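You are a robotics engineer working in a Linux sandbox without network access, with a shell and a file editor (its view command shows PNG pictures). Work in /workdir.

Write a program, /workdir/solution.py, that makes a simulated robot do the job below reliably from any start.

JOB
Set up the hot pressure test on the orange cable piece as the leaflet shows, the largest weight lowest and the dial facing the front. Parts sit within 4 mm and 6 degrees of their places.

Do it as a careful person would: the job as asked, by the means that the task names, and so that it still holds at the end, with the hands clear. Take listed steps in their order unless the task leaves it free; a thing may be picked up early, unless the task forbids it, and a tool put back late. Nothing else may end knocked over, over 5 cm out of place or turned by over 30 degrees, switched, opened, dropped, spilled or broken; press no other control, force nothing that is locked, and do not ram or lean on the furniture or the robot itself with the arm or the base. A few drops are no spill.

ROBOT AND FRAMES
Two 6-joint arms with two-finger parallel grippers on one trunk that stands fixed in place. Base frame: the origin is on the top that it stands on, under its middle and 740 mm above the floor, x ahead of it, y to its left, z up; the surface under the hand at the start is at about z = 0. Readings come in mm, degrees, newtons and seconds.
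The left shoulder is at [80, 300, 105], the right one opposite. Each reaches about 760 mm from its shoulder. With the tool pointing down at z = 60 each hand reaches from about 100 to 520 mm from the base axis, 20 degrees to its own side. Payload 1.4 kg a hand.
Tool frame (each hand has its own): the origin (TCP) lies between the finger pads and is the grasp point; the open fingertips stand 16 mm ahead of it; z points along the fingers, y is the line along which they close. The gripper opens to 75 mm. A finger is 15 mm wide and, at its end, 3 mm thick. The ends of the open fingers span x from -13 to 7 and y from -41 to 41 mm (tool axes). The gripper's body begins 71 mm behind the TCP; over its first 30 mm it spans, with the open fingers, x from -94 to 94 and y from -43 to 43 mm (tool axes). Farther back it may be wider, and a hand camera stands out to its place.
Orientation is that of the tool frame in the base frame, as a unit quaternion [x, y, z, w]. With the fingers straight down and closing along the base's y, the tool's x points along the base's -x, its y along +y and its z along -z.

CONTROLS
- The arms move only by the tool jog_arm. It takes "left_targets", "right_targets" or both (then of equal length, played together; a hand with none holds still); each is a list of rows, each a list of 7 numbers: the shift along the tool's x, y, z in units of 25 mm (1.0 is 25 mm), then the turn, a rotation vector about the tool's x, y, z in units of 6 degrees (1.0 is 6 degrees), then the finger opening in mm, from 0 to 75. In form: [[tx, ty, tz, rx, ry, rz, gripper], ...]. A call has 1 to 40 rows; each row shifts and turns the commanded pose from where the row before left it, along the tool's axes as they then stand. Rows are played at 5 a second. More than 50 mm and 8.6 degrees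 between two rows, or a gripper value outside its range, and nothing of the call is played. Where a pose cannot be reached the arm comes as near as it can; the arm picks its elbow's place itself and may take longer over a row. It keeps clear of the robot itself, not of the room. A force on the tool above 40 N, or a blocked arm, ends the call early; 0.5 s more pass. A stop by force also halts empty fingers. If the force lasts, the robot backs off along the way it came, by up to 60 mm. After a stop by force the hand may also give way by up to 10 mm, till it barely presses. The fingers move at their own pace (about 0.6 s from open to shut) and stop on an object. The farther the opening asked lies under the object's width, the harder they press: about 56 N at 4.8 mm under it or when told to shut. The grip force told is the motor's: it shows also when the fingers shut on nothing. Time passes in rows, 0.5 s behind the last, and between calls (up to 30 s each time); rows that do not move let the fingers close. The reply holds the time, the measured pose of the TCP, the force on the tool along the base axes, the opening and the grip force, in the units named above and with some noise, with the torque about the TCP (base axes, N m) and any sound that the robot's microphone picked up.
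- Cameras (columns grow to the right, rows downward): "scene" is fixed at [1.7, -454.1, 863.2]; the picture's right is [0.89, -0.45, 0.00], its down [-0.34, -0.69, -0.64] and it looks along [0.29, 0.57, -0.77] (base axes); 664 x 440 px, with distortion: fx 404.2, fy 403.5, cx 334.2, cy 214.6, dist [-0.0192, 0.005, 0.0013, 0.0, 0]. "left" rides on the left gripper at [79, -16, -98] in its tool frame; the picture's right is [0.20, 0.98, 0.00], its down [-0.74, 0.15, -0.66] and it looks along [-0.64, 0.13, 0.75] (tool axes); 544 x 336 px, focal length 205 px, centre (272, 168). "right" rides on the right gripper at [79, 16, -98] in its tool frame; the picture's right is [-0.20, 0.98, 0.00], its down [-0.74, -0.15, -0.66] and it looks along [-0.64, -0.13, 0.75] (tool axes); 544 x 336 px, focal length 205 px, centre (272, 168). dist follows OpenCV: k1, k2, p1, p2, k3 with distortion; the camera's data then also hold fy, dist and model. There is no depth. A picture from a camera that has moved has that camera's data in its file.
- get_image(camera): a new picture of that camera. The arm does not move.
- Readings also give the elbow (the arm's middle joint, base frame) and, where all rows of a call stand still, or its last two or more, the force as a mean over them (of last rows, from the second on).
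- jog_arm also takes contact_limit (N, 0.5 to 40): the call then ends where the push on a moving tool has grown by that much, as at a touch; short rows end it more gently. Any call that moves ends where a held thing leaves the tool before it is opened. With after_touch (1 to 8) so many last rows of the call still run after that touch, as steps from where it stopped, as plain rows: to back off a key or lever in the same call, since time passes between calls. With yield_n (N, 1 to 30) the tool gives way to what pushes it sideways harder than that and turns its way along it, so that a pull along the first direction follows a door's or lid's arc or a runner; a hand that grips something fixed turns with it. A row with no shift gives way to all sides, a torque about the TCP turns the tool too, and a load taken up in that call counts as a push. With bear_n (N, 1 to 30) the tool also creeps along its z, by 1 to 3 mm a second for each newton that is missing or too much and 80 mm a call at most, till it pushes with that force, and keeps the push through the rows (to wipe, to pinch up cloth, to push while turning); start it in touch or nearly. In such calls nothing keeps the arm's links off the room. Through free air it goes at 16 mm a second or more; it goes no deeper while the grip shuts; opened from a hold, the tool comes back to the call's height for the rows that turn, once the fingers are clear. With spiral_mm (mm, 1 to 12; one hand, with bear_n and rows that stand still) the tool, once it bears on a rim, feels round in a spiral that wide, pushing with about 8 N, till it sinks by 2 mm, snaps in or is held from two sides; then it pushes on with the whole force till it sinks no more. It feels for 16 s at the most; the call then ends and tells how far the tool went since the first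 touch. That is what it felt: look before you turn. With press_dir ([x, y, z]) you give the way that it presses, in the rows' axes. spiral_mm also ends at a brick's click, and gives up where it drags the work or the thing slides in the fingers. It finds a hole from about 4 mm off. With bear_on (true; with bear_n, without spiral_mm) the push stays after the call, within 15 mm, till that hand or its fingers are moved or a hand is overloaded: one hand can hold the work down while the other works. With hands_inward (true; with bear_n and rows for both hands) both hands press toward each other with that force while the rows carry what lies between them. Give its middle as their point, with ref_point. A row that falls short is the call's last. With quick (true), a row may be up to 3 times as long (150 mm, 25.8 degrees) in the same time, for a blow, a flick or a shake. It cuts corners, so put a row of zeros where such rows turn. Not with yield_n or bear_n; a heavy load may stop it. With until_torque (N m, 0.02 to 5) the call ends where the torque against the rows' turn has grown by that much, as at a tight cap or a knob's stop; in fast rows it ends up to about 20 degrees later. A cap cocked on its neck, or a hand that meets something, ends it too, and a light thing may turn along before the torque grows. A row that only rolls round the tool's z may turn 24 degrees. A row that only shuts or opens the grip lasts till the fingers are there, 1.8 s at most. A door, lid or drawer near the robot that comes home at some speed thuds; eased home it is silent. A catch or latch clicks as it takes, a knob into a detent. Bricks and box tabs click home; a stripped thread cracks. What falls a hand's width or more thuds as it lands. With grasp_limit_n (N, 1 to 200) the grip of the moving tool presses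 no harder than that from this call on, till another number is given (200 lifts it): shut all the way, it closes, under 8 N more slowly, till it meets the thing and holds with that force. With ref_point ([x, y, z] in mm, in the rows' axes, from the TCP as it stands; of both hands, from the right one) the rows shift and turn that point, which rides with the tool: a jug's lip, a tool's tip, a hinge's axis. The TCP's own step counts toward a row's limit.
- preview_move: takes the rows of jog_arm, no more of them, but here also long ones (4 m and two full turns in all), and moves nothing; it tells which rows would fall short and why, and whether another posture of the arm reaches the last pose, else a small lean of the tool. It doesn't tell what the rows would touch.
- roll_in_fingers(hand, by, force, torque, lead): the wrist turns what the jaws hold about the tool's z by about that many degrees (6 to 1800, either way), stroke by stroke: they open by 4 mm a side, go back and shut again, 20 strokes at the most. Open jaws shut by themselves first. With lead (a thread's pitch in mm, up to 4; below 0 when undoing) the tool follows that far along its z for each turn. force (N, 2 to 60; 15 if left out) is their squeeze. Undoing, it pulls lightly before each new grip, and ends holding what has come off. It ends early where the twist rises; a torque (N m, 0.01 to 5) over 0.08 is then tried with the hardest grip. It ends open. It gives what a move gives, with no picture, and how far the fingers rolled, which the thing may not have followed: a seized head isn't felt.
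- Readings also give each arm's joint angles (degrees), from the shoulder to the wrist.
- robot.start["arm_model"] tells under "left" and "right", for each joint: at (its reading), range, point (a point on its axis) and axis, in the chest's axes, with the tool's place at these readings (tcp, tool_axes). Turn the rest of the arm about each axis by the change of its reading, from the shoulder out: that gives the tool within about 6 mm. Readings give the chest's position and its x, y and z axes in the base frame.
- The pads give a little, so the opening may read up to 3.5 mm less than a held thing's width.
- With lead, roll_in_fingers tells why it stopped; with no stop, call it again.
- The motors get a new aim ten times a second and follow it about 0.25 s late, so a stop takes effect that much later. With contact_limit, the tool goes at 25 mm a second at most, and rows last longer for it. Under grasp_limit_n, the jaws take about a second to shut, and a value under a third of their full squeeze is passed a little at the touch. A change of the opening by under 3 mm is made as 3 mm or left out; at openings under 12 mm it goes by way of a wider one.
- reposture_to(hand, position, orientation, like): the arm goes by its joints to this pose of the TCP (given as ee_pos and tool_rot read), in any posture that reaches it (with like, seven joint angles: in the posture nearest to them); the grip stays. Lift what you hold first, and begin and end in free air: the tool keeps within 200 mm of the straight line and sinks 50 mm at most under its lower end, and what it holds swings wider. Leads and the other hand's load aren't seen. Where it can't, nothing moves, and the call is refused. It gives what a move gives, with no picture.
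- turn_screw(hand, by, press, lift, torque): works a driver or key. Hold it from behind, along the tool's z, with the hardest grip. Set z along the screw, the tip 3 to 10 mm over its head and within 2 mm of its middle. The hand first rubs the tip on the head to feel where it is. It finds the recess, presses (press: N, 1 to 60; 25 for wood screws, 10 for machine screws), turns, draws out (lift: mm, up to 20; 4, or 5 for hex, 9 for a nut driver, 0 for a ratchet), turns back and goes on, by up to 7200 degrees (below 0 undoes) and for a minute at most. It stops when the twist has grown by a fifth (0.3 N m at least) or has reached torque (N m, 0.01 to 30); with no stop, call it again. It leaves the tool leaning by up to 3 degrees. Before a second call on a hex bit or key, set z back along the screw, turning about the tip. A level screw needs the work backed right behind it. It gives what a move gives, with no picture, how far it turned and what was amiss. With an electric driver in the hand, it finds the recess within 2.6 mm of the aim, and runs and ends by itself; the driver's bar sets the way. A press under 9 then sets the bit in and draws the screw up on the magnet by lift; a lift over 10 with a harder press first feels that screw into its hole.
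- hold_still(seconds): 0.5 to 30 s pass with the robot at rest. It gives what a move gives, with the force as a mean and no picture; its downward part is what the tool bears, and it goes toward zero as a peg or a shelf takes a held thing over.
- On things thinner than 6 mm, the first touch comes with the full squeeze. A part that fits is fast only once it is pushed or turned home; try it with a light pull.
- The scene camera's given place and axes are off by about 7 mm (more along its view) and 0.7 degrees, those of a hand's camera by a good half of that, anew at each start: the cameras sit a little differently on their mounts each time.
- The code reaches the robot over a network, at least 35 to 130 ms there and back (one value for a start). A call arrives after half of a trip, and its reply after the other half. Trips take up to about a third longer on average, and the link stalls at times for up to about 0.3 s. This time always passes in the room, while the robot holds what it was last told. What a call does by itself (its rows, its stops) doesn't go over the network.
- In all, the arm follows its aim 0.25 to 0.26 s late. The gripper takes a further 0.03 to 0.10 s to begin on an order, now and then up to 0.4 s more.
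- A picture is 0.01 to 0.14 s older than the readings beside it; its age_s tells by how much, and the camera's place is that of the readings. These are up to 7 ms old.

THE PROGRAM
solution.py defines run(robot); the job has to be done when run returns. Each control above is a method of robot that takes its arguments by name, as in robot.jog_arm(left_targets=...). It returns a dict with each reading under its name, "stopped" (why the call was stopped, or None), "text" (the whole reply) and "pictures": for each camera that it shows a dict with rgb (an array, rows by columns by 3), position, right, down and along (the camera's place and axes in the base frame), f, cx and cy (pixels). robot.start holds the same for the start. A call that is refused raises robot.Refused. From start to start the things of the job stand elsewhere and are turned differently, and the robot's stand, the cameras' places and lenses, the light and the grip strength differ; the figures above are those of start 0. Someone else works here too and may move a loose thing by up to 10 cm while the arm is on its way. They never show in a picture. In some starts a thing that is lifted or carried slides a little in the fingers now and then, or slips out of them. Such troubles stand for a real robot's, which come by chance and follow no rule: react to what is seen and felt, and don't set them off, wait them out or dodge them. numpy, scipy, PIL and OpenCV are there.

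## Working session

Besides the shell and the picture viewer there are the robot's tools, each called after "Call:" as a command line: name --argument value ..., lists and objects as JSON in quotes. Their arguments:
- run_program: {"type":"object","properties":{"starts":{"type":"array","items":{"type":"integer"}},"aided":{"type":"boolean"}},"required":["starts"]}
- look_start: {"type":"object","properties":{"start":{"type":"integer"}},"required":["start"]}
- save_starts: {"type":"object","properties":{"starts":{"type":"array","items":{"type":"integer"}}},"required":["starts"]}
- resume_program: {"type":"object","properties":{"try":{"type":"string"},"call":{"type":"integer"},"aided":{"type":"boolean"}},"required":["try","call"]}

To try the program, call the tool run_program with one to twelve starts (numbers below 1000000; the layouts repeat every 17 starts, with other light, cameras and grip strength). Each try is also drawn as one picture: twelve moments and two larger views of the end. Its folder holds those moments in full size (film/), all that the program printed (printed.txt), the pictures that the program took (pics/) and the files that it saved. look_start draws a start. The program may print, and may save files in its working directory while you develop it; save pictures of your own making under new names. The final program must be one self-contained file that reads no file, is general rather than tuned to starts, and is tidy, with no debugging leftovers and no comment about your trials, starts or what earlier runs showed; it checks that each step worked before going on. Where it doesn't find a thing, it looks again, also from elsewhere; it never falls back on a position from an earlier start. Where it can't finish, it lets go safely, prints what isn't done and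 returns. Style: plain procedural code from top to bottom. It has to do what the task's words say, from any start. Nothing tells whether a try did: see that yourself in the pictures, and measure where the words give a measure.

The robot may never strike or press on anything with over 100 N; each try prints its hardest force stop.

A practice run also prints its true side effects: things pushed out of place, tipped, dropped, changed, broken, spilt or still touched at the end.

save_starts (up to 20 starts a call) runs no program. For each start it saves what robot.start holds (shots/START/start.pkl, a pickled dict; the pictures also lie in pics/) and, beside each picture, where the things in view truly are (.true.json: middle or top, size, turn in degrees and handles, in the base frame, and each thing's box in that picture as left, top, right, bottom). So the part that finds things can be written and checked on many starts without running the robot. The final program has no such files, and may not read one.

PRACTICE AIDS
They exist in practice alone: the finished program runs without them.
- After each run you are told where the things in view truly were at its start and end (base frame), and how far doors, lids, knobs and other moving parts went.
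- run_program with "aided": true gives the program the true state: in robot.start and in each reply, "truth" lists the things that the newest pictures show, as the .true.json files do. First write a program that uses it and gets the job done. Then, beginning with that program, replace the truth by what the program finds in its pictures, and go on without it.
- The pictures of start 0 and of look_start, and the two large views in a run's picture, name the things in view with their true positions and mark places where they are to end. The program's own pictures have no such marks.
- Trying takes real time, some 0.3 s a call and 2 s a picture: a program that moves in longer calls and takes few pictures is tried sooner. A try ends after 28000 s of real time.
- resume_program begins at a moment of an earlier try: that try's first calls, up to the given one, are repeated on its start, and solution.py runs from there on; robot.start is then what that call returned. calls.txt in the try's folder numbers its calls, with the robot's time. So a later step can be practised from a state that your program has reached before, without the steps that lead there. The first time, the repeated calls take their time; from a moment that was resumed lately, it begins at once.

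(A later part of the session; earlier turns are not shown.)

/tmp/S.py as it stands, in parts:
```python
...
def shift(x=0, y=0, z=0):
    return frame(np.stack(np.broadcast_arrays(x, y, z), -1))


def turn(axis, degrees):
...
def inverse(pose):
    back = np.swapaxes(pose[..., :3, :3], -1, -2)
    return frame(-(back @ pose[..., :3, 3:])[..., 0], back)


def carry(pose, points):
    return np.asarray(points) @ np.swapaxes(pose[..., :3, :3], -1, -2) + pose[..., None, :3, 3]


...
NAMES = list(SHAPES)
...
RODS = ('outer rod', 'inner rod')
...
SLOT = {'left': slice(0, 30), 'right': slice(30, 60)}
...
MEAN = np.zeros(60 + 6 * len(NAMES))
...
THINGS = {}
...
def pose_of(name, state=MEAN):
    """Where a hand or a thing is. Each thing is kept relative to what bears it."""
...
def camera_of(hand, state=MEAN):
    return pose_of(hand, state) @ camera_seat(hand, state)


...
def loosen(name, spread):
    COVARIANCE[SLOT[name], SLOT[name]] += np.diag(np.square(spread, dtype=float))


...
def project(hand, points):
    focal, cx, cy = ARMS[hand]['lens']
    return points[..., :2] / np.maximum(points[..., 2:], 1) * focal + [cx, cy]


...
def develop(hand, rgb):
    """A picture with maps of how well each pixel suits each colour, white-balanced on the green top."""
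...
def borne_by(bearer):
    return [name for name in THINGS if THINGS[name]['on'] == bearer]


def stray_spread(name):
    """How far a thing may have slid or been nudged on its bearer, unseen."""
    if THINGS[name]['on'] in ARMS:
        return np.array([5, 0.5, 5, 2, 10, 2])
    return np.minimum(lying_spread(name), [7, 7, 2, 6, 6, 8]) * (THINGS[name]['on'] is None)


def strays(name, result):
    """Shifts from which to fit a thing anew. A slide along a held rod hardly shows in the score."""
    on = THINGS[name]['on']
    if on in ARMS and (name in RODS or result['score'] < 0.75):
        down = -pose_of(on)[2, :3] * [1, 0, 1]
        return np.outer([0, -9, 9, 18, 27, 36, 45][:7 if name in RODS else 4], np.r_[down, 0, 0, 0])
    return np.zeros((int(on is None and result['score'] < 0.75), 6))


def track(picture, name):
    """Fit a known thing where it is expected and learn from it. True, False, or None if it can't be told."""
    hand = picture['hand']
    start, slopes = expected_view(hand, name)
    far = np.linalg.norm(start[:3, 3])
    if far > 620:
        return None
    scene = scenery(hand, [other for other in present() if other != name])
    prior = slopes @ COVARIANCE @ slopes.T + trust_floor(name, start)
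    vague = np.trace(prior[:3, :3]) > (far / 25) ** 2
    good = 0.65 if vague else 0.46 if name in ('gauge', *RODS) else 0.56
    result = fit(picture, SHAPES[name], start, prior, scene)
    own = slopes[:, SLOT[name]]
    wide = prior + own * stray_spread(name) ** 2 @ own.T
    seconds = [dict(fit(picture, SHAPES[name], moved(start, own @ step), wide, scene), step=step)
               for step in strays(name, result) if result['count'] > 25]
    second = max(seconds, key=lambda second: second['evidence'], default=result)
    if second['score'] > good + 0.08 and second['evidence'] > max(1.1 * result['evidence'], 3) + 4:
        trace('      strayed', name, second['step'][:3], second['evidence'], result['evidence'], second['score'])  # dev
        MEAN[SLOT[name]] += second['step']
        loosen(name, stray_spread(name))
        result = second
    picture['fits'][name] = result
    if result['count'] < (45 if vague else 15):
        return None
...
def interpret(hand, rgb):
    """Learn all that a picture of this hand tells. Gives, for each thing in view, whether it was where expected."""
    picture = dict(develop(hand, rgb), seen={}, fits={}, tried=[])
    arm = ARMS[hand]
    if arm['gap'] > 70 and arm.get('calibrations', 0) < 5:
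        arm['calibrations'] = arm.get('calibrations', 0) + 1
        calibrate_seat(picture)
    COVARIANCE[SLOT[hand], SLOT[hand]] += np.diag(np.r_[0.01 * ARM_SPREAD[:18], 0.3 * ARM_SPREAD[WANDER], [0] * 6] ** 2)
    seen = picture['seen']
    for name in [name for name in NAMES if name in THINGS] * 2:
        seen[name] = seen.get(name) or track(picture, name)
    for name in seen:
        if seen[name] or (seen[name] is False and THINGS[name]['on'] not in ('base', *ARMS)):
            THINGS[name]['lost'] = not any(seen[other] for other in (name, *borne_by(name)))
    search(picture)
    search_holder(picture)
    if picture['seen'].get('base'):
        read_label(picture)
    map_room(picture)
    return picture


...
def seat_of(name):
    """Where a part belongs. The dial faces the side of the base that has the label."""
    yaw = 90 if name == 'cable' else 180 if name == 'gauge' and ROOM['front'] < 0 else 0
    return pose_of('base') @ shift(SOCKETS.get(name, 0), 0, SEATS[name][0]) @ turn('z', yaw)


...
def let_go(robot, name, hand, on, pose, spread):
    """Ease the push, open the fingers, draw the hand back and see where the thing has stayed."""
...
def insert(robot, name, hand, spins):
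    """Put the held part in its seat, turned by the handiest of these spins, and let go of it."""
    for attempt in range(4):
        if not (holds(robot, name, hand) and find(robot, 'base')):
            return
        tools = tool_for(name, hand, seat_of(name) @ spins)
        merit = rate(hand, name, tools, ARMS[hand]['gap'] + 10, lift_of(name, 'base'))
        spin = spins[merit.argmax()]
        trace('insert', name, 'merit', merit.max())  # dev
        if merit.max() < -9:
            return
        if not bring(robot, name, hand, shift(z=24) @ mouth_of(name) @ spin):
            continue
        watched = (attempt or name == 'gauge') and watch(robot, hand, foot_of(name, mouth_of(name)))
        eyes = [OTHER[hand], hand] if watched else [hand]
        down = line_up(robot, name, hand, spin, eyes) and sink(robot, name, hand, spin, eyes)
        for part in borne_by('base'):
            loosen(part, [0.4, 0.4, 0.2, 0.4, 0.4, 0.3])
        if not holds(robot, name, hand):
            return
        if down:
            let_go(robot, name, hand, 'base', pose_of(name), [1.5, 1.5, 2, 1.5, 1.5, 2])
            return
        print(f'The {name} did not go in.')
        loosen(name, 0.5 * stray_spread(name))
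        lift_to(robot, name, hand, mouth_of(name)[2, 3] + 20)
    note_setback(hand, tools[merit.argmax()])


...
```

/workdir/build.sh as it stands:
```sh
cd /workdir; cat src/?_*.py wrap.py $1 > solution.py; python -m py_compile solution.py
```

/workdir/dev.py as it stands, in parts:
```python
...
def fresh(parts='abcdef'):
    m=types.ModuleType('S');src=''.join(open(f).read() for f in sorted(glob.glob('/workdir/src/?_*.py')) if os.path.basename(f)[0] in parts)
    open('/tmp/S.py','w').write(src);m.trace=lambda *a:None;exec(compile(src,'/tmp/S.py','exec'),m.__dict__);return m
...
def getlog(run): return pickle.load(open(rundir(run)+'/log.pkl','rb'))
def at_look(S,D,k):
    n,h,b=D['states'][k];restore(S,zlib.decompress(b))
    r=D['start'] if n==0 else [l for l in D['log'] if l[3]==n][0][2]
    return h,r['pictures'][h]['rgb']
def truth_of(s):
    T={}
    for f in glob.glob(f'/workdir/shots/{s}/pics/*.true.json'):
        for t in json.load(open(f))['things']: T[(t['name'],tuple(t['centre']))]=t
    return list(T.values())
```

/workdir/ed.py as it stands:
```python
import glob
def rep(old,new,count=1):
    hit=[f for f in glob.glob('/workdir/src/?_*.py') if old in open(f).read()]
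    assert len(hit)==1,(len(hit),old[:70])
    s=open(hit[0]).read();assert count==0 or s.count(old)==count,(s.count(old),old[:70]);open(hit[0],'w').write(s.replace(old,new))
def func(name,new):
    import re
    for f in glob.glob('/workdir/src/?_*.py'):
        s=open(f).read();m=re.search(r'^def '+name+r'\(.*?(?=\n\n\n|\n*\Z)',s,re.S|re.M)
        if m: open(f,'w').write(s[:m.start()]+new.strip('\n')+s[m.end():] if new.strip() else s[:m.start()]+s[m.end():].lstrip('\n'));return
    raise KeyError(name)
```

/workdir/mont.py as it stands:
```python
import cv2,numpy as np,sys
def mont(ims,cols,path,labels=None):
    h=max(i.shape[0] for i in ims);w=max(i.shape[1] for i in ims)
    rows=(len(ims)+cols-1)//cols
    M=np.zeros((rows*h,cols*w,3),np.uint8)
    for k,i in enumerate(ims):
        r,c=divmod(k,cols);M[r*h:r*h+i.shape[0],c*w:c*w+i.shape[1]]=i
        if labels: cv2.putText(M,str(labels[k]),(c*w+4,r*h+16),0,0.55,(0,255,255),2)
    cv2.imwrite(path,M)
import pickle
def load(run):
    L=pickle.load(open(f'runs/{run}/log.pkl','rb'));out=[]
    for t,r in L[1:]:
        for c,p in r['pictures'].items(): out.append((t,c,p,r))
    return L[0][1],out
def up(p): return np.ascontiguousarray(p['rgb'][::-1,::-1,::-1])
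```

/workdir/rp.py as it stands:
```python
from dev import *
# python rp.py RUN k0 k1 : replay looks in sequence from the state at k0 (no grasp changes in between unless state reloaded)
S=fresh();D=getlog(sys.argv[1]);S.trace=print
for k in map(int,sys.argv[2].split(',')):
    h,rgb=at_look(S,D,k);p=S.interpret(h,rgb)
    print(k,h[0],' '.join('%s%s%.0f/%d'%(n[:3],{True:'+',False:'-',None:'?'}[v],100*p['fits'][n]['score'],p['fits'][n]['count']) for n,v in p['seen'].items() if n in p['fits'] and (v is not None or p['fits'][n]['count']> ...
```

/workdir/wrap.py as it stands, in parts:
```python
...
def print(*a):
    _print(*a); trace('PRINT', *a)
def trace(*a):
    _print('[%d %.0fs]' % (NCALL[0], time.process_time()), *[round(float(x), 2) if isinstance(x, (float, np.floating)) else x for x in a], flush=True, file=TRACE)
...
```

View /workdir/v/a.png

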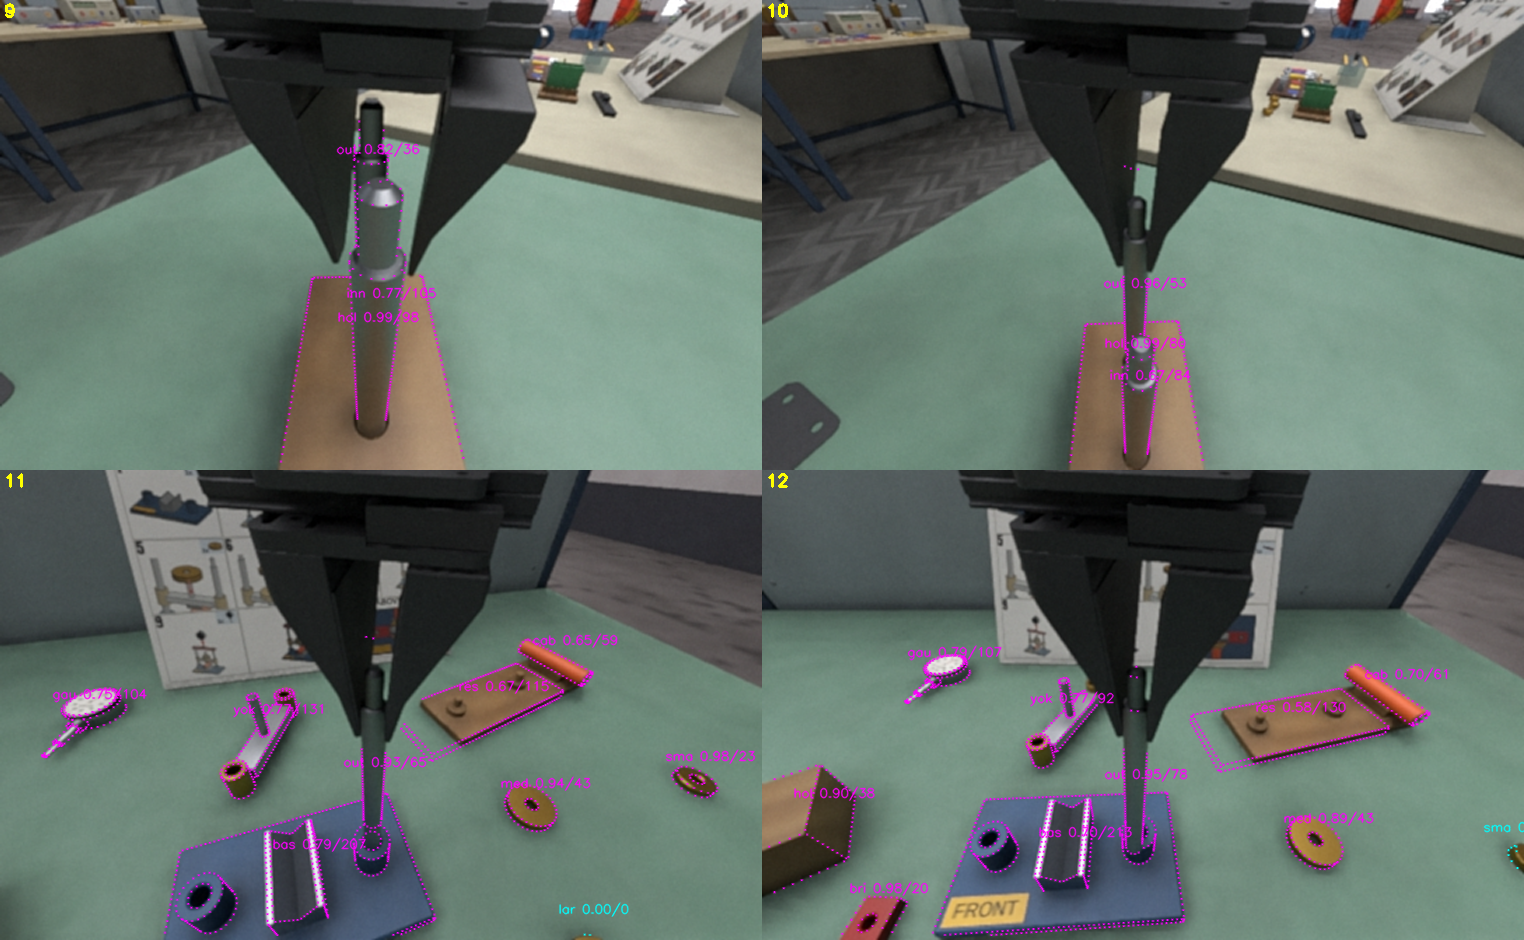

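```bash
cd /workdir && export OMP_NUM_THREADS=1 && cat > t12.py <<'E'
from dev import *
S=fresh();ims=[]
for run in ['014_start10','014_start1','014_start2','014_start13','014_start4','014_start5']:
    D=getlog(run);n=0
    for k in range(len(D['states'])):
        h,rgb=at_look(S,D,k)
        rods=[r for r in S.RODS if r in S.THINGS and S.THINGS[r]['on']==h]
        if not rods: continue
        n+=1
        if n not in (1,2,5,6): continue
        T=S.inverse(S.camera_of(h))@S.pose_of(rods[0]);c=S.project(h,S.carry(T,[[0,0,130]]))[0].astype(int)
        lo=np.maximum(c-[30,70],0);im=rgb[lo[1]:lo[1]+140,lo[0]:lo[0]+60,::-1]
        im=cv2.resize(np.ascontiguousarray((255*(im/255.)**.6).astype(np.uint8)),None,fx=3,fy=3,interpolation=cv2.INTER_CUBIC)
        for u in S.project(h,S.carry(T,[[0,0,137],[0,0,153]])): cv2.circle(im,tuple(((u-lo+.5)*3).astype(int)),2,(255,0,255),-1)
        ims.append(im[::-1,::-1])
mont(ims,8,'v/a.png')
E
python t12.py
```

```text
(no output)
```

View /workdir/v/a.png

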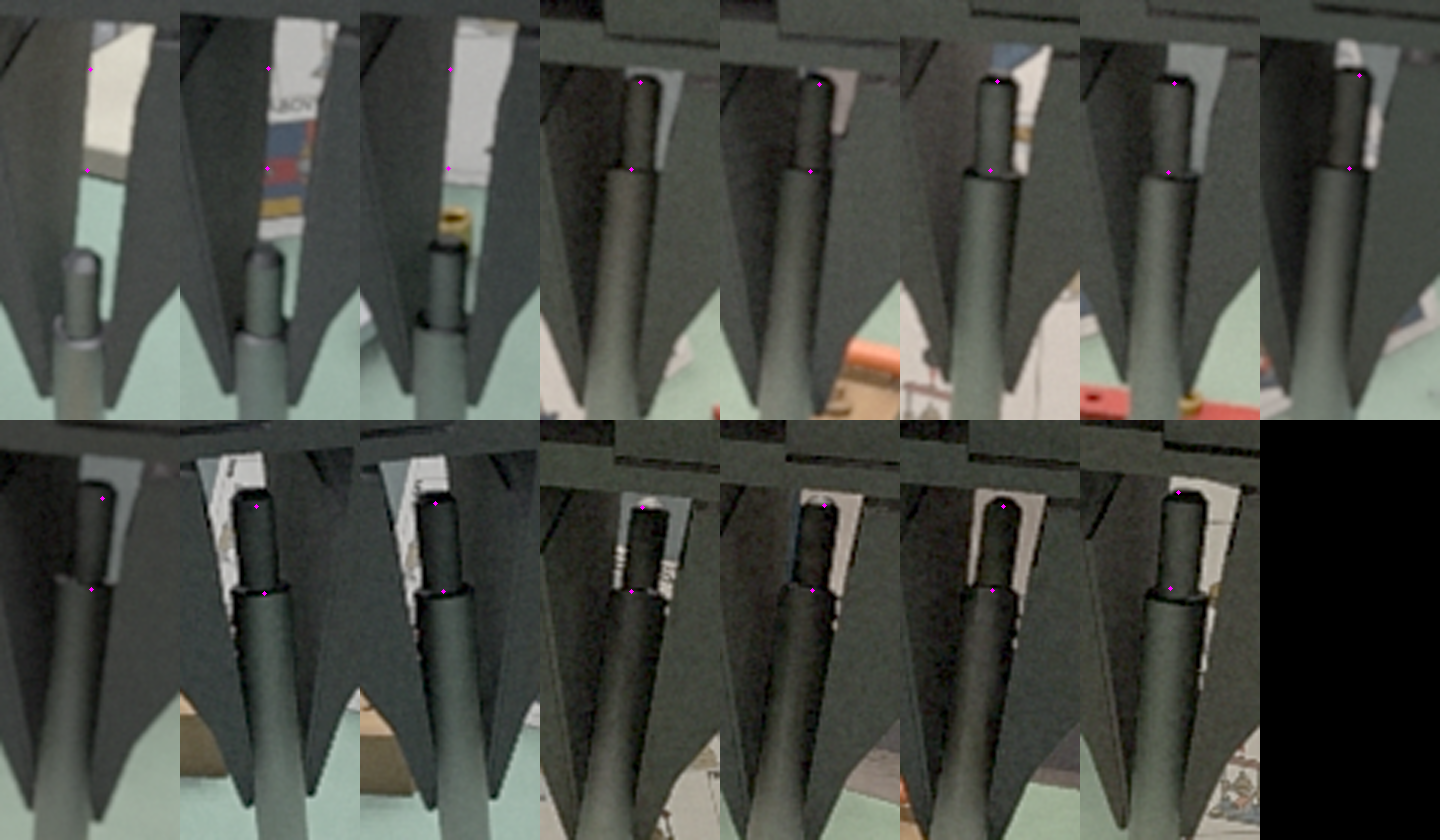

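```bash
cd /workdir && export OMP_NUM_THREADS=1 && cat > t13.py <<'E'
from dev import *
S=fresh();globals().update({k:v for k,v in S.__dict__.items() if not k.startswith('__')})
def rod_slide(picture, pose):
    """How far a held rod has slid down from this pose in the camera, told by its spigot between the fingers."""
    hand, shade = picture['hand'], np.log(picture['soft'].mean(2) + 8)
    slides = np.arange(-10, 52.)
    eye = inverse(pose)[:3, 3]
    pose = pose @ turn('z', np.degrees(np.arctan2(eye[1], eye[0]))) @ shift(0, np.arange(-1.5, 2, 0.75)[:, None], -slides)
    def contrast(a, b, across):
        points = np.linspace(a, b, 6)
        one, two = (np.float32(project(hand, carry(pose, points + side * np.array(across)))).reshape(-1, 6, 2) for side in (-1, 1))
        one, two = (cv2.remap(shade, at[..., 0], at[..., 1], cv2.INTER_LINEAR) for at in (one, two))
        return np.minimum(np.abs((one - two).mean(1)), 0.3).reshape(pose.shape[:2]) + 0.03
    c=[contrast([0, -2, 153], [0, 2, 153], [0, 0, 1]), contrast([0, -4, 140], [0, -4, 150], [0, .8, 0]), contrast([0, 4, 140], [0, 4, 150], [0, .8, 0])]
    c.append(np.maximum(*[contrast([4, -4, z], [4, 4, z], [0, 0, .8]) for z in (135.7,137.2)]))
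    c.append(np.maximum(contrast([0, -5.5, 137], [0, -4.5, 137], [0, 0, 1.2]),contrast([0, 5.5, 137], [0, 4.5, 137], [0, 0, 1.2])))
    m=np.prod(c,0).max(0)**(1/len(c))
    k=m.argmax();far=np.abs(slides-slides[k])>4
    return slides[k],m[k],slides[far][m[far].argmax()],m[far].max()
for run in ['014_start10','014_start1','014_start2','014_start13','014_start4','014_start5','012_start0','012_start9','013_start0','012_start1','012_start13']:
    try: D=getlog(run)
    except Exception: continue
    out=[]
    for k in range(len(D['states'])):
        h,rgb=at_look(S,D,k)
        rods=[r for r in S.RODS if r in S.THINGS and S.THINGS[r]['on']==h]
        if not rods: continue
        T=S.inverse(S.camera_of(h))@S.pose_of(rods[0])
        out.append('%d:%.0f %.2f(%.0f %.2f)'%(k,*rod_slide(S.develop(h,rgb),T)))
    print(run,' | '.join(out))
E
python t13.py
```

```text
014_start10 10:32 0.33(17 0.29) | 11:32 0.30(26 0.22) | 12:34 0.29(17 0.20) | 13:32 0.33(37 0.25) | 14:31 0.33(36 0.21)
014_start1 15:-1 0.31(49 0.21) | 16:-1 0.30(-7 0.25) | 17:-2 0.32(15 0.22) | 18:-3 0.30(14 0.19) | 22:-1 0.32(-9 0.24) | 23:-1 0.33(18 0.23) | 24:-1 0.33(-6 0.21) | 25:-1 0.33(-6 0.22)
014_start2 12:-1 0.33(-10 0.25) | 13:-3 0.32(-8 0.21) | 14:-3 0.31(37 0.19) | 15:-2 0.31(15 0.22) | 19:-3 0.33(-9 0.25) | 20:-1 0.33(-7 0.23) | 21:-1 0.33(-7 0.25) | 22:-2 0.33(9 0.22) | 26:1 0.33(-4 0.30) | 27:-1 0.33(18 0.20) | 28:-1 0.33(17 0.19) | 29:-1 0.33(19 0.19)
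014_start13 21:-1 0.33(-8 0.29) | 22:1 0.31(8 0.24) | 23:-1 0.33(-9 0.28) | 24:-2 0.33(-7 0.28) | 25:-2 0.33(11 0.28) | 29:-1 0.33(20 0.24) | 30:1 0.32(-6 0.23) | 31:1 0.33(-6 0.23) | 32:0 0.33(9 0.24) | 33:-1 0.32(20 0.28) | 34:-1 0.33(-6 0.29)
014_start4 
014_start5 
012_start0 15:-1 0.33(-6 0.30) | 16:-2 0.33(17 0.20) | 17:-2 0.33(18 0.20) | 18:-1 0.33(18 0.23) | 19:-1 0.33(-6 0.27) | 20:-1 0.33(18 0.23) | 25:-3 0.33(18 0.22) | 26:-2 0.33(5 0.25) | 27:-1 0.33(18 0.25) | 28:-2 0.33(18 0.24) | 29:-2 0.33(18 0.24) | 30:-2 0.33(13 0.27)
012_start9 16:-1 0.33(-6 0.22) | 17:-10 0.27(-5 0.26) | 18:-5 0.31(-10 0.26) | 19:-6 0.33(10 0.22) | 20:-7 0.31(36 0.24) | 21:-7 0.32(38 0.21) | 26:-1 0.33(-9 0.25) | 27:-1 0.33(-10 0.20) | 28:-1 0.33(16 0.21) | 29:1 0.33(-4 0.22) | 30:1 0.33(18 0.20) | 31:1 0.33(-8 0.20)
013_start0 
012_start1 26:2 0.30(21 0.21) | 27:2 0.27(-7 0.23) | 28:3 0.31(-8 0.28) | 29:3 0.31(-8 0.30) | 30:1 0.28(-5 0.27)
012_start13 30:-2 0.33(-10 0.31) | 31:-2 0.31(-8 0.28) | 32:0 0.31(10 0.24) | 33:0 0.33(-7 0.30) | 34:-1 0.33(-7 0.27) | 35:-1 0.30(-7 0.24) | 40:-2 0.33(17 0.22) | 41:0 0.32(18 0.24) | 42:-2 0.32(17 0.23) | 43:-1 0.33(-8 0.25) | 44:-2 0.33(3 0.25) | 45:-2 0.33(18 0.27)
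```

```bash
cd /workdir && export OMP_NUM_THREADS=1 && cat > e.py <<'E'
from ed import *
func('strays','''
def strays(name, result):
    """Shifts from which to fit a thing anew if it fits badly."""
    on = THINGS[name]['on']
    if result['score'] > 0.75 or result['count'] <= 25 or on in NAMES:
        return []
    return np.outer([0, -9, 9, 18], np.r_[-pose_of(on)[2, :3] * [1, 0, 1], 0, 0, 0]) if on else [np.zeros(6)]


def check_slide(picture, name):
    """A slide hardly shows on a held rod's flanks, so find its spigot between the fingers."""
    hand, shade = picture['hand'], np.log(picture['soft'].mean(2) + 8)
    slides, pose = np.arange(-12, 52), inverse(camera_of(hand)) @ pose_of(name)
    x, y, _ = inverse(pose)[:3, 3]
    poses = pose @ turn('z', np.degrees(np.arctan2(y, x))) @ shift(0, np.linspace(-1.5, 1.5, 5)[:, None], 1 - slides)

    def contrast(start, end, across):
        sides = [np.float32(project(hand, carry(poses, np.linspace(start, end, 6) + side * np.array(across))))
                 for side in (-1, 1)]
        one, two = (cv2.remap(shade, *at.reshape(-1, 6, 2).transpose(2, 0, 1), cv2.INTER_LINEAR) for at in sides)
        return np.tanh(np.abs((one - two).mean(1)).reshape(5, -1) / 0.4 + 0.07)

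    tip = contrast([0, -2, 153], [0, 2, 153], [0, 0, 1])
    flanks = [contrast([0, y, 140], [0, y, 150], [0, 0.8, 0]) for y in (-4, 4)]
    collar = np.maximum(*[contrast([4, -4, z], [4, 4, z], [0, 0, 0.8]) for z in (135.7, 137.2)])
    shoulder = np.maximum(*[contrast([0, y - 0.5, 137], [0, y + 0.5, 137], [0, 0, 1.2]) for y in (-5, 5)])
    scores = np.prod([tip, *flanks, collar, shoulder], 0).max(0) ** 0.2
    picture['slide'] = slides[scores.argmax()], scores.max(), scores[np.abs(slides) < 4].max()  # dev
    if scores.max() > max(0.6, 1.25 * scores[np.abs(slides) < 4].max()):
        trace('      slid', picture['slide'])  # dev
        MEAN[SLOT[name]][:3] -= slides[scores.argmax()] * (inverse(pose_of(hand)) @ pose_of(name))[:3, 2]
        loosen(name, 0.4 * stray_spread(name))
''')
rep("""               for step in strays(name, result) if result['count'] > 25]""","""               for step in strays(name, result)]""")
rep("""    seen = picture['seen']
    for name in [name for""","""    for name in set(RODS) & set(borne_by(hand)):
        check_slide(picture, name)
    seen = picture['seen']
    for name in [name for""")
rep("""            let_go(robot, name, hand, 'base', pose_of(name), [1.5, 1.5, 2, 1.5, 1.5, 2])""",
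"""            pose = shift(z=seat_of(name)[2, 3] - pose_of(name)[2, 3]) @ pose_of(name)
            let_go(robot, name, hand, 'base', pose, [1.5, 1.5, 2, 1.5, 1.5, 2])""")
E
python e.py; cat > t13.py <<'E'
from dev import *
S=fresh()
for run in ['014_start10','014_start1','014_start2','014_start13','012_start0','012_start9','012_start1','012_start13']:
    D=getlog(run);out=[]
    for k in range(len(D['states'])):
        h,rgb=at_look(S,D,k)
        rods=[r for r in S.RODS if r in S.THINGS and S.THINGS[r]['on']==h]
        if not rods: continue
        p=S.develop(h,rgb);S.check_slide(p,rods[0])
        out.append('%d:%.0f %.2f(%.2f)'%(k,*p['slide']))
    print(run,' | '.join(out))
E
python t13.py; python rp.py 014_start10 10,11,12;  python rp.py 012_start9 16,17,18
```

```text
014_start10 10:33 0.82(0.47) | 11:33 0.75(0.33) | 12:33 0.72(0.18) | 13:32 0.84(0.24) | 14:32 0.84(0.32)
014_start1 15:0 0.78(0.78) | 16:0 0.73(0.73) | 17:-1 0.76(0.76) | 18:-2 0.78(0.78) | 22:2 0.86(0.86) | 23:2 0.88(0.88) | 24:1 0.86(0.86) | 25:1 0.92(0.92)
014_start2 12:0 0.86(0.86) | 13:-2 0.83(0.83) | 14:-2 0.79(0.79) | 15:-1 0.73(0.73) | 19:-1 0.94(0.94) | 20:0 0.94(0.94) | 21:0 0.95(0.95) | 22:0 0.93(0.93) | 26:2 0.91(0.91) | 27:0 0.94(0.94) | 28:2 0.94(0.94) | 29:1 0.92(0.92)
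014_start13 21:0 0.97(0.97) | 22:2 0.85(0.85) | 23:0 0.97(0.97) | 24:0 0.91(0.91) | 25:-1 0.92(0.92) | 29:3 0.95(0.95) | 30:1 0.88(0.88) | 31:2 0.87(0.87) | 32:2 0.86(0.86) | 33:3 0.83(0.83) | 34:3 0.88(0.88)
012_start0 15:0 0.94(0.94) | 16:1 0.91(0.91) | 17:1 0.92(0.92) | 18:0 0.88(0.88) | 19:2 0.91(0.91) | 20:2 0.92(0.92) | 25:1 0.90(0.90) | 26:0 0.93(0.93) | 27:0 0.92(0.92) | 28:0 0.93(0.93) | 29:0 0.94(0.94) | 30:0 0.92(0.92)
012_start9 16:0 0.86(0.86) | 17:-5 0.71(0.65) | 18:-5 0.77(0.65) | 19:-5 0.76(0.49) | 20:-6 0.80(0.42) | 21:-6 0.82(0.48) | 26:0 0.96(0.96) | 27:2 0.91(0.91) | 28:2 0.94(0.94) | 29:2 0.91(0.91) | 30:2 0.93(0.93) | 31:2 0.91(0.91)
012_start1 26:3 0.83(0.83) | 27:3 0.67(0.67) | 28:4 0.73(0.71) | 29:4 0.74(0.71) | 30:2 0.73(0.73)
012_start13 30:-1 0.96(0.96) | 31:-1 0.86(0.86) | 32:1 0.85(0.85) | 33:0 0.88(0.88) | 34:0 0.92(0.92) | 35:0 0.81(0.81) | 40:0 0.97(0.97) | 41:0 0.89(0.89) | 42:0 0.84(0.84) | 43:0 0.88(0.88) | 44:0 0.89(0.89) | 45:0 0.91(0.91)
      slid (np.int64(33), np.float32(0.81995463), np.float32(0.47414586))
10 l hol+99/80 out+96/46 inn+69/83
      slid (np.int64(33), np.float32(0.7542644), np.float32(0.3259627))
11 l bas+80/208 res+67/115 cab+65/59 yok+77/131 med+94/43 sma+98/23 gau+75/104 out+99/68
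      slid (np.int64(33), np.float32(0.723506), np.float32(0.17721476))
12 l bas+69/218 hol+90/38 res+59/130 bri+98/20 cab+70/61 yok+77/92 med+88/43 gau+78/107 out+94/75
16 l bas+96/164 hol+98/107 bri+98/23 med+98/23 out+85/91 inn+90/83
17 l bas+99/36 res+97/92 cab+77/63 lar+97/35 sma+98/31 out+84/91
18 l bas+89/30 res+96/93 cab+74/65 lar+98/28 sma+96/31 out+84/91
```

```bash
cd /workdir && export OMP_NUM_THREADS=1 && ls runs; ls runs/008_start3 runs/008_start3/pics | head -50; python - <<'E'
from dev import *
for t in truth_of(3): print(t['name'],t['centre'],t['yaw'],t['tilt'])
E
```

```text
002_start1
003_start3
004_start3
005_start0
006_start15
007_start15
008_start1
008_start11
008_start13
008_start14
008_start15
008_start2
008_start3
008_start4
008_start5
008_start6
009_start0
010_start0
011_start0
011_start1
012_start0
012_start1
012_start13
012_start9
013_start0
014_start1
014_start10
014_start13
014_start2
014_start4
014_start5
runs/008_start3:
calls.txt
film
film.png
log.pkl
pics
printed.txt
solution.py

runs/008_start3/pics:
000_left.json
000_left.png
000_right.json
000_right.png
000_scene.json
000_scene.png
007_left.json
007_left.png
010_left.json
010_left.png
012_left.json
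012_left.png
015_left.json
015_left.png
018_right.json
018_right.png
021_right.json
021_right.png
023_right.json
023_right.png
026_right.json
026_right.png
029_scene.json
029_scene.png
032_right.json
032_right.png
034_right.json
034_right.png
041_left.json
041_left.png
043_left.json
043_left.png
guide rod [408.0, 367.0, 83.0] -99.0 0
guide rod [400.0, 317.0, 83.0] -99.0 0
cable test piece [442.0, -343.0, 31.0] 6.0 0
load yoke [199.0, -310.0, 37.0] -89.0 0
large ring weight [333.0, -258.0, 6.0] -80.0 0
medium ring weight [404.0, -69.0, 5.0] -153.0 0
small ring weight [256.0, -198.0, 4.0] -99.0 0
gauge bridge [265.0, 325.0, 11.0] 22.0 0
dent gauge [463.0, 57.0, 10.0] 34.0 90
drilled plywood holder [398.0, 308.0, 24.0] -99.0 0
plywood yoke rest [433.0, -256.0, 17.0] -84.0 0
pressure rig base [300.0, 30.0, 22.0] -90.0 0
leaflet [610.0, 13.0, 133.0] -89.0 0
```

View /workdir/shots/3/pics/000_scene.png

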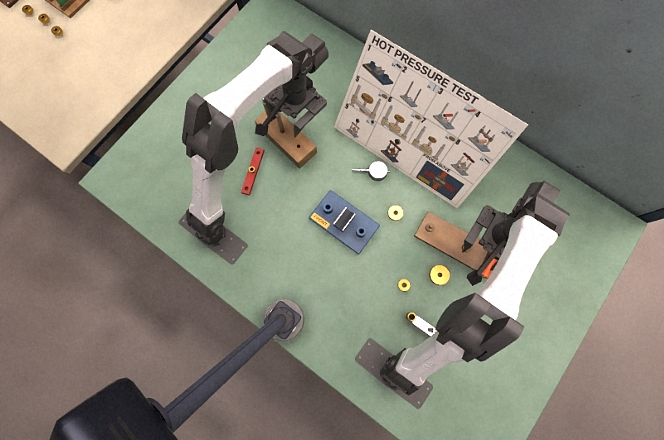

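```bash
cd /workdir && bash build.sh
```

```text
(no output)
```

Call:
run_program --starts '[2,3,4,5,10,14]' --aided true

```text
start 2: the program ran to its end; ended at 685 s after 398 calls; force stops 0; side effects: none; picture: runs/015_start2/film.png
truly, at the start (base frame, mm): guide rod middle [422.0, 333.0, 83.0], turned -66.0 degrees; guide rod middle [442.0, 287.0, 83.0], turned -66.0 degrees; cable test piece middle [379.0, -313.0, 31.0], turned 0.0 degrees; load yoke middle [163.0, 10.0, 37.0], turned 103.0 degrees; large ring weight middle [289.0, -199.0, 6.0], turned -79.0 degrees; medium ring weight middle [179.0, 19.0, 5.0], turned -120.0 degrees; small ring weight middle [214.0, -145.0, 4.0], turned -98.0 degrees; gauge bridge middle [197.0, 205.0, 11.0], turned 79.0 degrees; dent gauge middle [469.0, 23.0, 10.0], turned 142.0 degrees; drilled plywood holder middle [446.0, 278.0, 24.0], turned -66.0 degrees; plywood yoke rest middle [379.0, -225.0, 17.0], turned -90.0 degrees; pressure rig base middle [300.0, 80.0, 22.0], turned -90.0 degrees; leaflet middle [661.0, 123.0, 133.0], turned -91.0 degrees
truly, at the end (base frame, mm): guide rod middle [300.0, 25.0, 91.0], turned -45.0 degrees; guide rod middle [300.0, 135.0, 91.0], turned -96.0 degrees; cable test piece middle [299.0, 80.0, 46.0], turned 180.0 degrees; load yoke middle [299.0, 80.0, 94.0], turned 90.0 degrees; large ring weight middle [300.0, 80.0, 86.0], turned -73.0 degrees; medium ring weight middle [299.0, 80.0, 97.0], turned -127.0 degrees; small ring weight middle [298.0, 80.0, 106.0], turned -10.0 degrees; gauge bridge middle [300.0, 80.0, 160.0], turned 90.0 degrees; dent gauge middle [301.0, 80.0, 185.0], turned 90.0 degrees; plywood yoke rest middle [379.0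, -226.0, 17.0], turned -90.0 degrees; drilled plywood holder middle [446.0, 278.0, 24.0], turned -66.0 degrees; pressure rig base middle [300.0, 80.0, 22.0], turned -90.0 degrees
The outer rod did not go in.
The inner rod did not go in.
The left arm stopped: stopped in row 3 (left hand): the held thing left the tool; the commanded pose is now the measured one
The medium weight slipped out of the fingers.
The test is set up.

start 3: the program ran to its end; ended at 997 s after 517 calls; force stops 0; side effects: none; picture: runs/015_start3/film.png
truly, at the start (base frame, mm): guide rod middle [408.0, 367.0, 83.0], turned -99.0 degrees; guide rod middle [400.0, 317.0, 83.0], turned -99.0 degrees; cable test piece middle [442.0, -343.0, 31.0], turned 6.0 degrees; load yoke middle [199.0, -310.0, 37.0], turned -89.0 degrees; large ring weight middle [333.0, -258.0, 6.0], turned -80.0 degrees; medium ring weight middle [404.0, -69.0, 5.0], turned -153.0 degrees; small ring weight middle [256.0, -198.0, 4.0], turned -99.0 degrees; gauge bridge middle [265.0, 325.0, 11.0], turned 22.0 degrees; dent gauge middle [463.0, 57.0, 10.0], turned 34.0 degrees; drilled plywood holder middle [398.0, 308.0, 24.0], turned -99.0 degrees; plywood yoke rest middle [433.0, -256.0, 17.0], turned -84.0 degrees; pressure rig base middle [300.0, 30.0, 22.0], turned -90.0 degrees; leaflet middle [610.0, 13.0, 133.0], turned -89.0 degrees
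truly, at the end (base frame, mm): guide rod middle [300.0, -25.0, 91.0], turned 150.0 degrees; guide rod middle [300.0, 85.0, 91.0], turned -150.0 degrees; cable test piece middle [299.0, 30.0, 46.0], turned 0.0 degrees; load yoke middle [299.0, 30.0, 94.0], turned 90.0 degrees; large ring weight middle [299.0, 30.0, 86.0], turned 17.0 degrees; medium ring weight middle [298.0, 30.0, 97.0], turned -88.0 degrees; small ring weight middle [299.0, 30.0, 106.0], turned -66.0 degrees; gauge bridge middle [300.0, 30.0, 160.0], turned -90.0 degrees; dent gauge middle [301.0, 30.0, 185.0], turned 87.0 degrees; drilled plywood holder middle [398.0, 308.0, 24.0], turned -99.0 degrees; plywood yoke rest middle [433.0, -256.0, 17.0], turned -84.0 degrees; pressure rig base middle [300.0, 30.0, 22.0], turned -90.0 degrees
The right arm stopped: stopped in row 5 (right hand): the held thing left the tool; the commanded pose is now the measured one
The yoke slipped out of the fingers.
The right arm stopped: stopped in row 5 (right hand): the held thing left the tool; the commanded pose is now the measured one
The large weight slipped out of the fingers.
The test is set up.

start 4: the program ran to its end; ended at 590 s after 371 calls; force stops 0; side effects: none; picture: runs/015_start4/film.png
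truly, at the start (base frame, mm): guide rod middle [695.0, -137.0, 83.0], turned -166.0 degrees; guide rod middle [647.0, -149.0, 83.0], turned -166.0 degrees; cable test piece middle [133.0, -101.0, 31.0], turned -103.0 degrees; load yoke middle [77.0, 81.0, 37.0], turned 171.0 degrees; large ring weight middle [247.0, 19.0, 6.0], turned -155.0 degrees; medium ring weight middle [342.0, 58.0, 5.0], turned 139.0 degrees; small ring weight middle [146.0, 135.0, 4.0], turned -174.0 degrees; gauge bridge middle [621.0, 105.0, 11.0], turned -73.0 degrees; dent gauge middle [418.0, -156.0, 10.0], turned -59.0 degrees; leaflet middle [366.0, -373.0, 133.0], turned -176.0 degrees; plywood yoke rest middle [219.0, -121.0, 17.0], turned 167.0 degrees; pressure rig base middle [480.0, 0.0, 22.0], turned 180.0 degrees; drilled plywood holder middle [637.0, -151.0, 24.0], turned -166.0 degrees
truly, at the end (base frame, mm): guide rod middle [425.0, -1.0, 91.0], turned -149.0 degrees; guide rod middle [535.0, 0.0, 91.0], turned -119.0 degrees; cable test piece middle [480.0, 1.0, 46.0], turned -90.0 degrees; load yoke middle [480.0, 0.0, 94.0], turned -180.0 degrees; large ring weight middle [247.0, 19.0, 6.0], turned -155.0 degrees; medium ring weight middle [342.0, 58.0, 5.0], turned 139.0 degrees; small ring weight middle [146.0, 135.0, 4.0], turned -174.0 degrees; gauge bridge middle [621.0, 105.0, 11.0], turned -73.0 degrees; dent gauge middle [418.0, -156.0, 10.0], turned -59.0 degrees; leaflet middle [366.0, -373.0, 133.0], turned -176.0 degrees; plywood yoke rest middle [221.0, -122.0, 17.0], turned 167.0 degrees
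The outer rod did not go in.
The cable did not go in.
The yoke did not go in.
The yoke did not go in.
The yoke did not go in.
The yoke did not go in.
Not done: large weight, medium weight, small weight, bridge, gauge not in place.

start 5: the program ran to its end; ended at 550 s after 301 calls; force stops 0; side effects: none; picture: runs/015_start5/film.png
truly, at the start (base frame, mm): guide rod middle [351.0, 41.0, 83.0], turned -127.0 degrees; guide rod middle [321.0, 1.0, 83.0], turned -127.0 degrees; cable test piece middle [315.0, -559.0, 31.0], turned 8.0 degrees; load yoke middle [129.0, -678.0, 12.0], turned -154.0 degrees; large ring weight middle [150.0, -474.0, 6.0], turned 42.0 degrees; medium ring weight middle [140.0, -387.0, 5.0], turned -76.0 degrees; small ring weight middle [153.0, -577.0, 4.0], turned -100.0 degrees; gauge bridge middle [-22.0, -159.0, 11.0], turned -83.0 degrees; dent gauge middle [345.0, -205.0, 10.0], turned 154.0 degrees; leaflet middle [537.0, -282.0, 133.0], turned -98.0 degrees; plywood yoke rest middle [302.0, -472.0, 17.0], turned -82.0 degrees; pressure rig base middle [200.0, -220.0, 22.0], turned -90.0 degrees; drilled plywood holder middle [315.0, -7.0, 24.0], turned -127.0 degrees
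truly, at the end (base frame, mm): guide rod middle [53.0, -717.0, 6.0], turned -92.0 degrees; guide rod middle [322.0, 2.0, 83.0], turned -127.0 degrees; cable test piece middle [315.0, -559.0, 31.0], turned 8.0 degrees; load yoke middle [129.0, -678.0, 12.0], turned -154.0 degrees; large ring weight middle [150.0, -474.0, 6.0], turned 42.0 degrees; medium ring weight middle [140.0, -387.0, 5.0], turned -76.0 degrees; small ring weight middle [153.0, -577.0, 4.0], turned -100.0 degrees; gauge bridge middle [-22.0, -159.0, 11.0], turned -83.0 degrees; dent gauge middle [345.0, -205.0, 10.0], turned 154.0 degrees; plywood yoke rest middle [302.0, -472.0, 17.0], turned -82.0 degrees; pressure rig base middle [200.0, -220.0, 22.0], turned -90.0 degrees; leaflet middle [537.0, -282.0, 133.0], turned -98.0 degrees
The outer rod did not go in.
The outer rod did not go in.
The outer rod did not go in.
The outer rod did not go in.
Not done: outer rod, inner rod, cable, yoke, large weight, medium weight, small weight, bridge, gauge not in place.

start 10: the program ran to its end; ended at 639 s after 402 calls; force stops 0; side effects: none; picture: runs/015_start10/film.png
truly, at the start (base frame, mm): guide rod middle [264.0, 509.0, 83.0], turned -61.0 degrees; guide rod middle [288.0, 465.0, 83.0], turned -61.0 degrees; cable test piece middle [469.0, -196.0, 31.0], turned 12.0 degrees; load yoke middle [449.0, 198.0, 37.0], turned 153.0 degrees; large ring weight middle [186.0, 12.0, 6.0], turned -106.0 degrees; medium ring weight middle [301.0, -28.0, 5.0], turned 52.0 degrees; small ring weight middle [273.0, -210.0, 4.0], turned -55.0 degrees; gauge bridge middle [205.0, 315.0, 11.0], turned -4.0 degrees; dent gauge middle [545.0, 396.0, 10.0], turned -105.0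 degrees; pressure rig base middle [300.0, 180.0, 22.0], turned -90.0 degrees; drilled plywood holder middle [293.0, 457.0, 24.0], turned -61.0 degrees; plywood yoke rest middle [450.0, -110.0, 17.0], turned -78.0 degrees; leaflet middle [675.0, 112.0, 133.0], turned -93.0 degrees
truly, at the end (base frame, mm): guide rod middle [300.0, 125.0, 91.0], turned -165.0 degrees; guide rod middle [300.0, 235.0, 91.0], turned -106.0 degrees; cable test piece middle [301.0, 180.0, 46.0], turned 0.0 degrees; load yoke middle [300.0, 180.0, 94.0], turned 90.0 degrees; large ring weight middle [300.0, 181.0, 86.0], turned -124.0 degrees; medium ring weight middle [299.0, 180.0, 97.0], turned 56.0 degrees; small ring weight middle [299.0, 181.0, 106.0], turned -5.0 degrees; gauge bridge middle [300.0, 180.0, 160.0], turned -90.0 degrees; dent gauge middle [300.0, 180.0, 185.0], turned -88.0 degrees; drilled plywood holder middle [293.0, 457.0, 24.0], turned -61.0 degrees; pressure rig base middle [300.0, 180.0, 22.0], turned -90.0 degrees; plywood yoke rest middle [451.0, -107.0, 17.0], turned -78.0 degrees
The outer rod did not go in.
The medium weight did not go in.
The medium weight did not go in.
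The medium weight did not go in.
The left arm stopped: stopped in row 5 (left hand): the held thing left the tool; the commanded pose is now the measured one
The small weight slipped out of the fingers.
The test is set up.

start 14: the program ran to its end; ended at 664 s after 411 calls; force stops 0; side effects: none; picture: runs/015_start14/film.png
truly, at the start (base frame, mm): guide rod middle [438.0, 417.0, 83.0], turned -94.0 degrees; cable test piece middle [447.0, -290.0, 31.0], turned 8.0 degrees; load yoke middle [542.0, -124.0, 12.0], turned -99.0 degrees; large ring weight middle [184.0, -188.0, 6.0], turned -87.0 degrees; medium ring weight middle [261.0, -96.0, 5.0], turned -127.0 degrees; small ring weight middle [249.0, -176.0, 4.0], turned -67.0 degrees; gauge bridge middle [203.0, 268.0, 11.0], turned -80.0 degrees; dent gauge middle [156.0, 131.0, 10.0], turned -61.0 degrees; drilled plywood holder middle [434.0, 357.0, 24.0], turned -94.0 degrees; plywood yoke rest middle [434.0, -203.0, 17.0], turned -82.0 degrees; pressure rig base middle [300.0, 80.0, 22.0], turned -90.0 degrees; leaflet middle [652.0, 93.0, 133.0], turned -88.0 degrees
truly, at the end (base frame, mm): guide rod middle [300.0, 25.0, 91.0], turned -87.0 degrees; guide rod middle [300.0, 135.0, 91.0], turned -136.0 degrees; cable test piece middle [299.0, 80.0, 46.0], turned 0.0 degrees; load yoke middle [300.0, 80.0, 94.0], turned -90.0 degrees; large ring weight middle [299.0, 81.0, 86.0], turned -80.0 degrees; medium ring weight middle [299.0, 81.0, 97.0], turned -151.0 degrees; small ring weight middle [299.0, 80.0, 106.0], turned 5.0 degrees; gauge bridge middle [300.0, 80.0, 160.0], turned -90.0 degrees; dent gauge middle [300.0, 80.0, 185.0], turned -90.0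 degrees; drilled plywood holder middle [434.0, 357.0, 24.0], turned -94.0 degrees; plywood yoke rest middle [434.0, -203.0, 17.0], turned -82.0 degrees; pressure rig base middle [300.0, 80.0, 22.0], turned -90.0 degrees
The outer rod did not go in.
The inner rod did not go in.
The test is set up.
```

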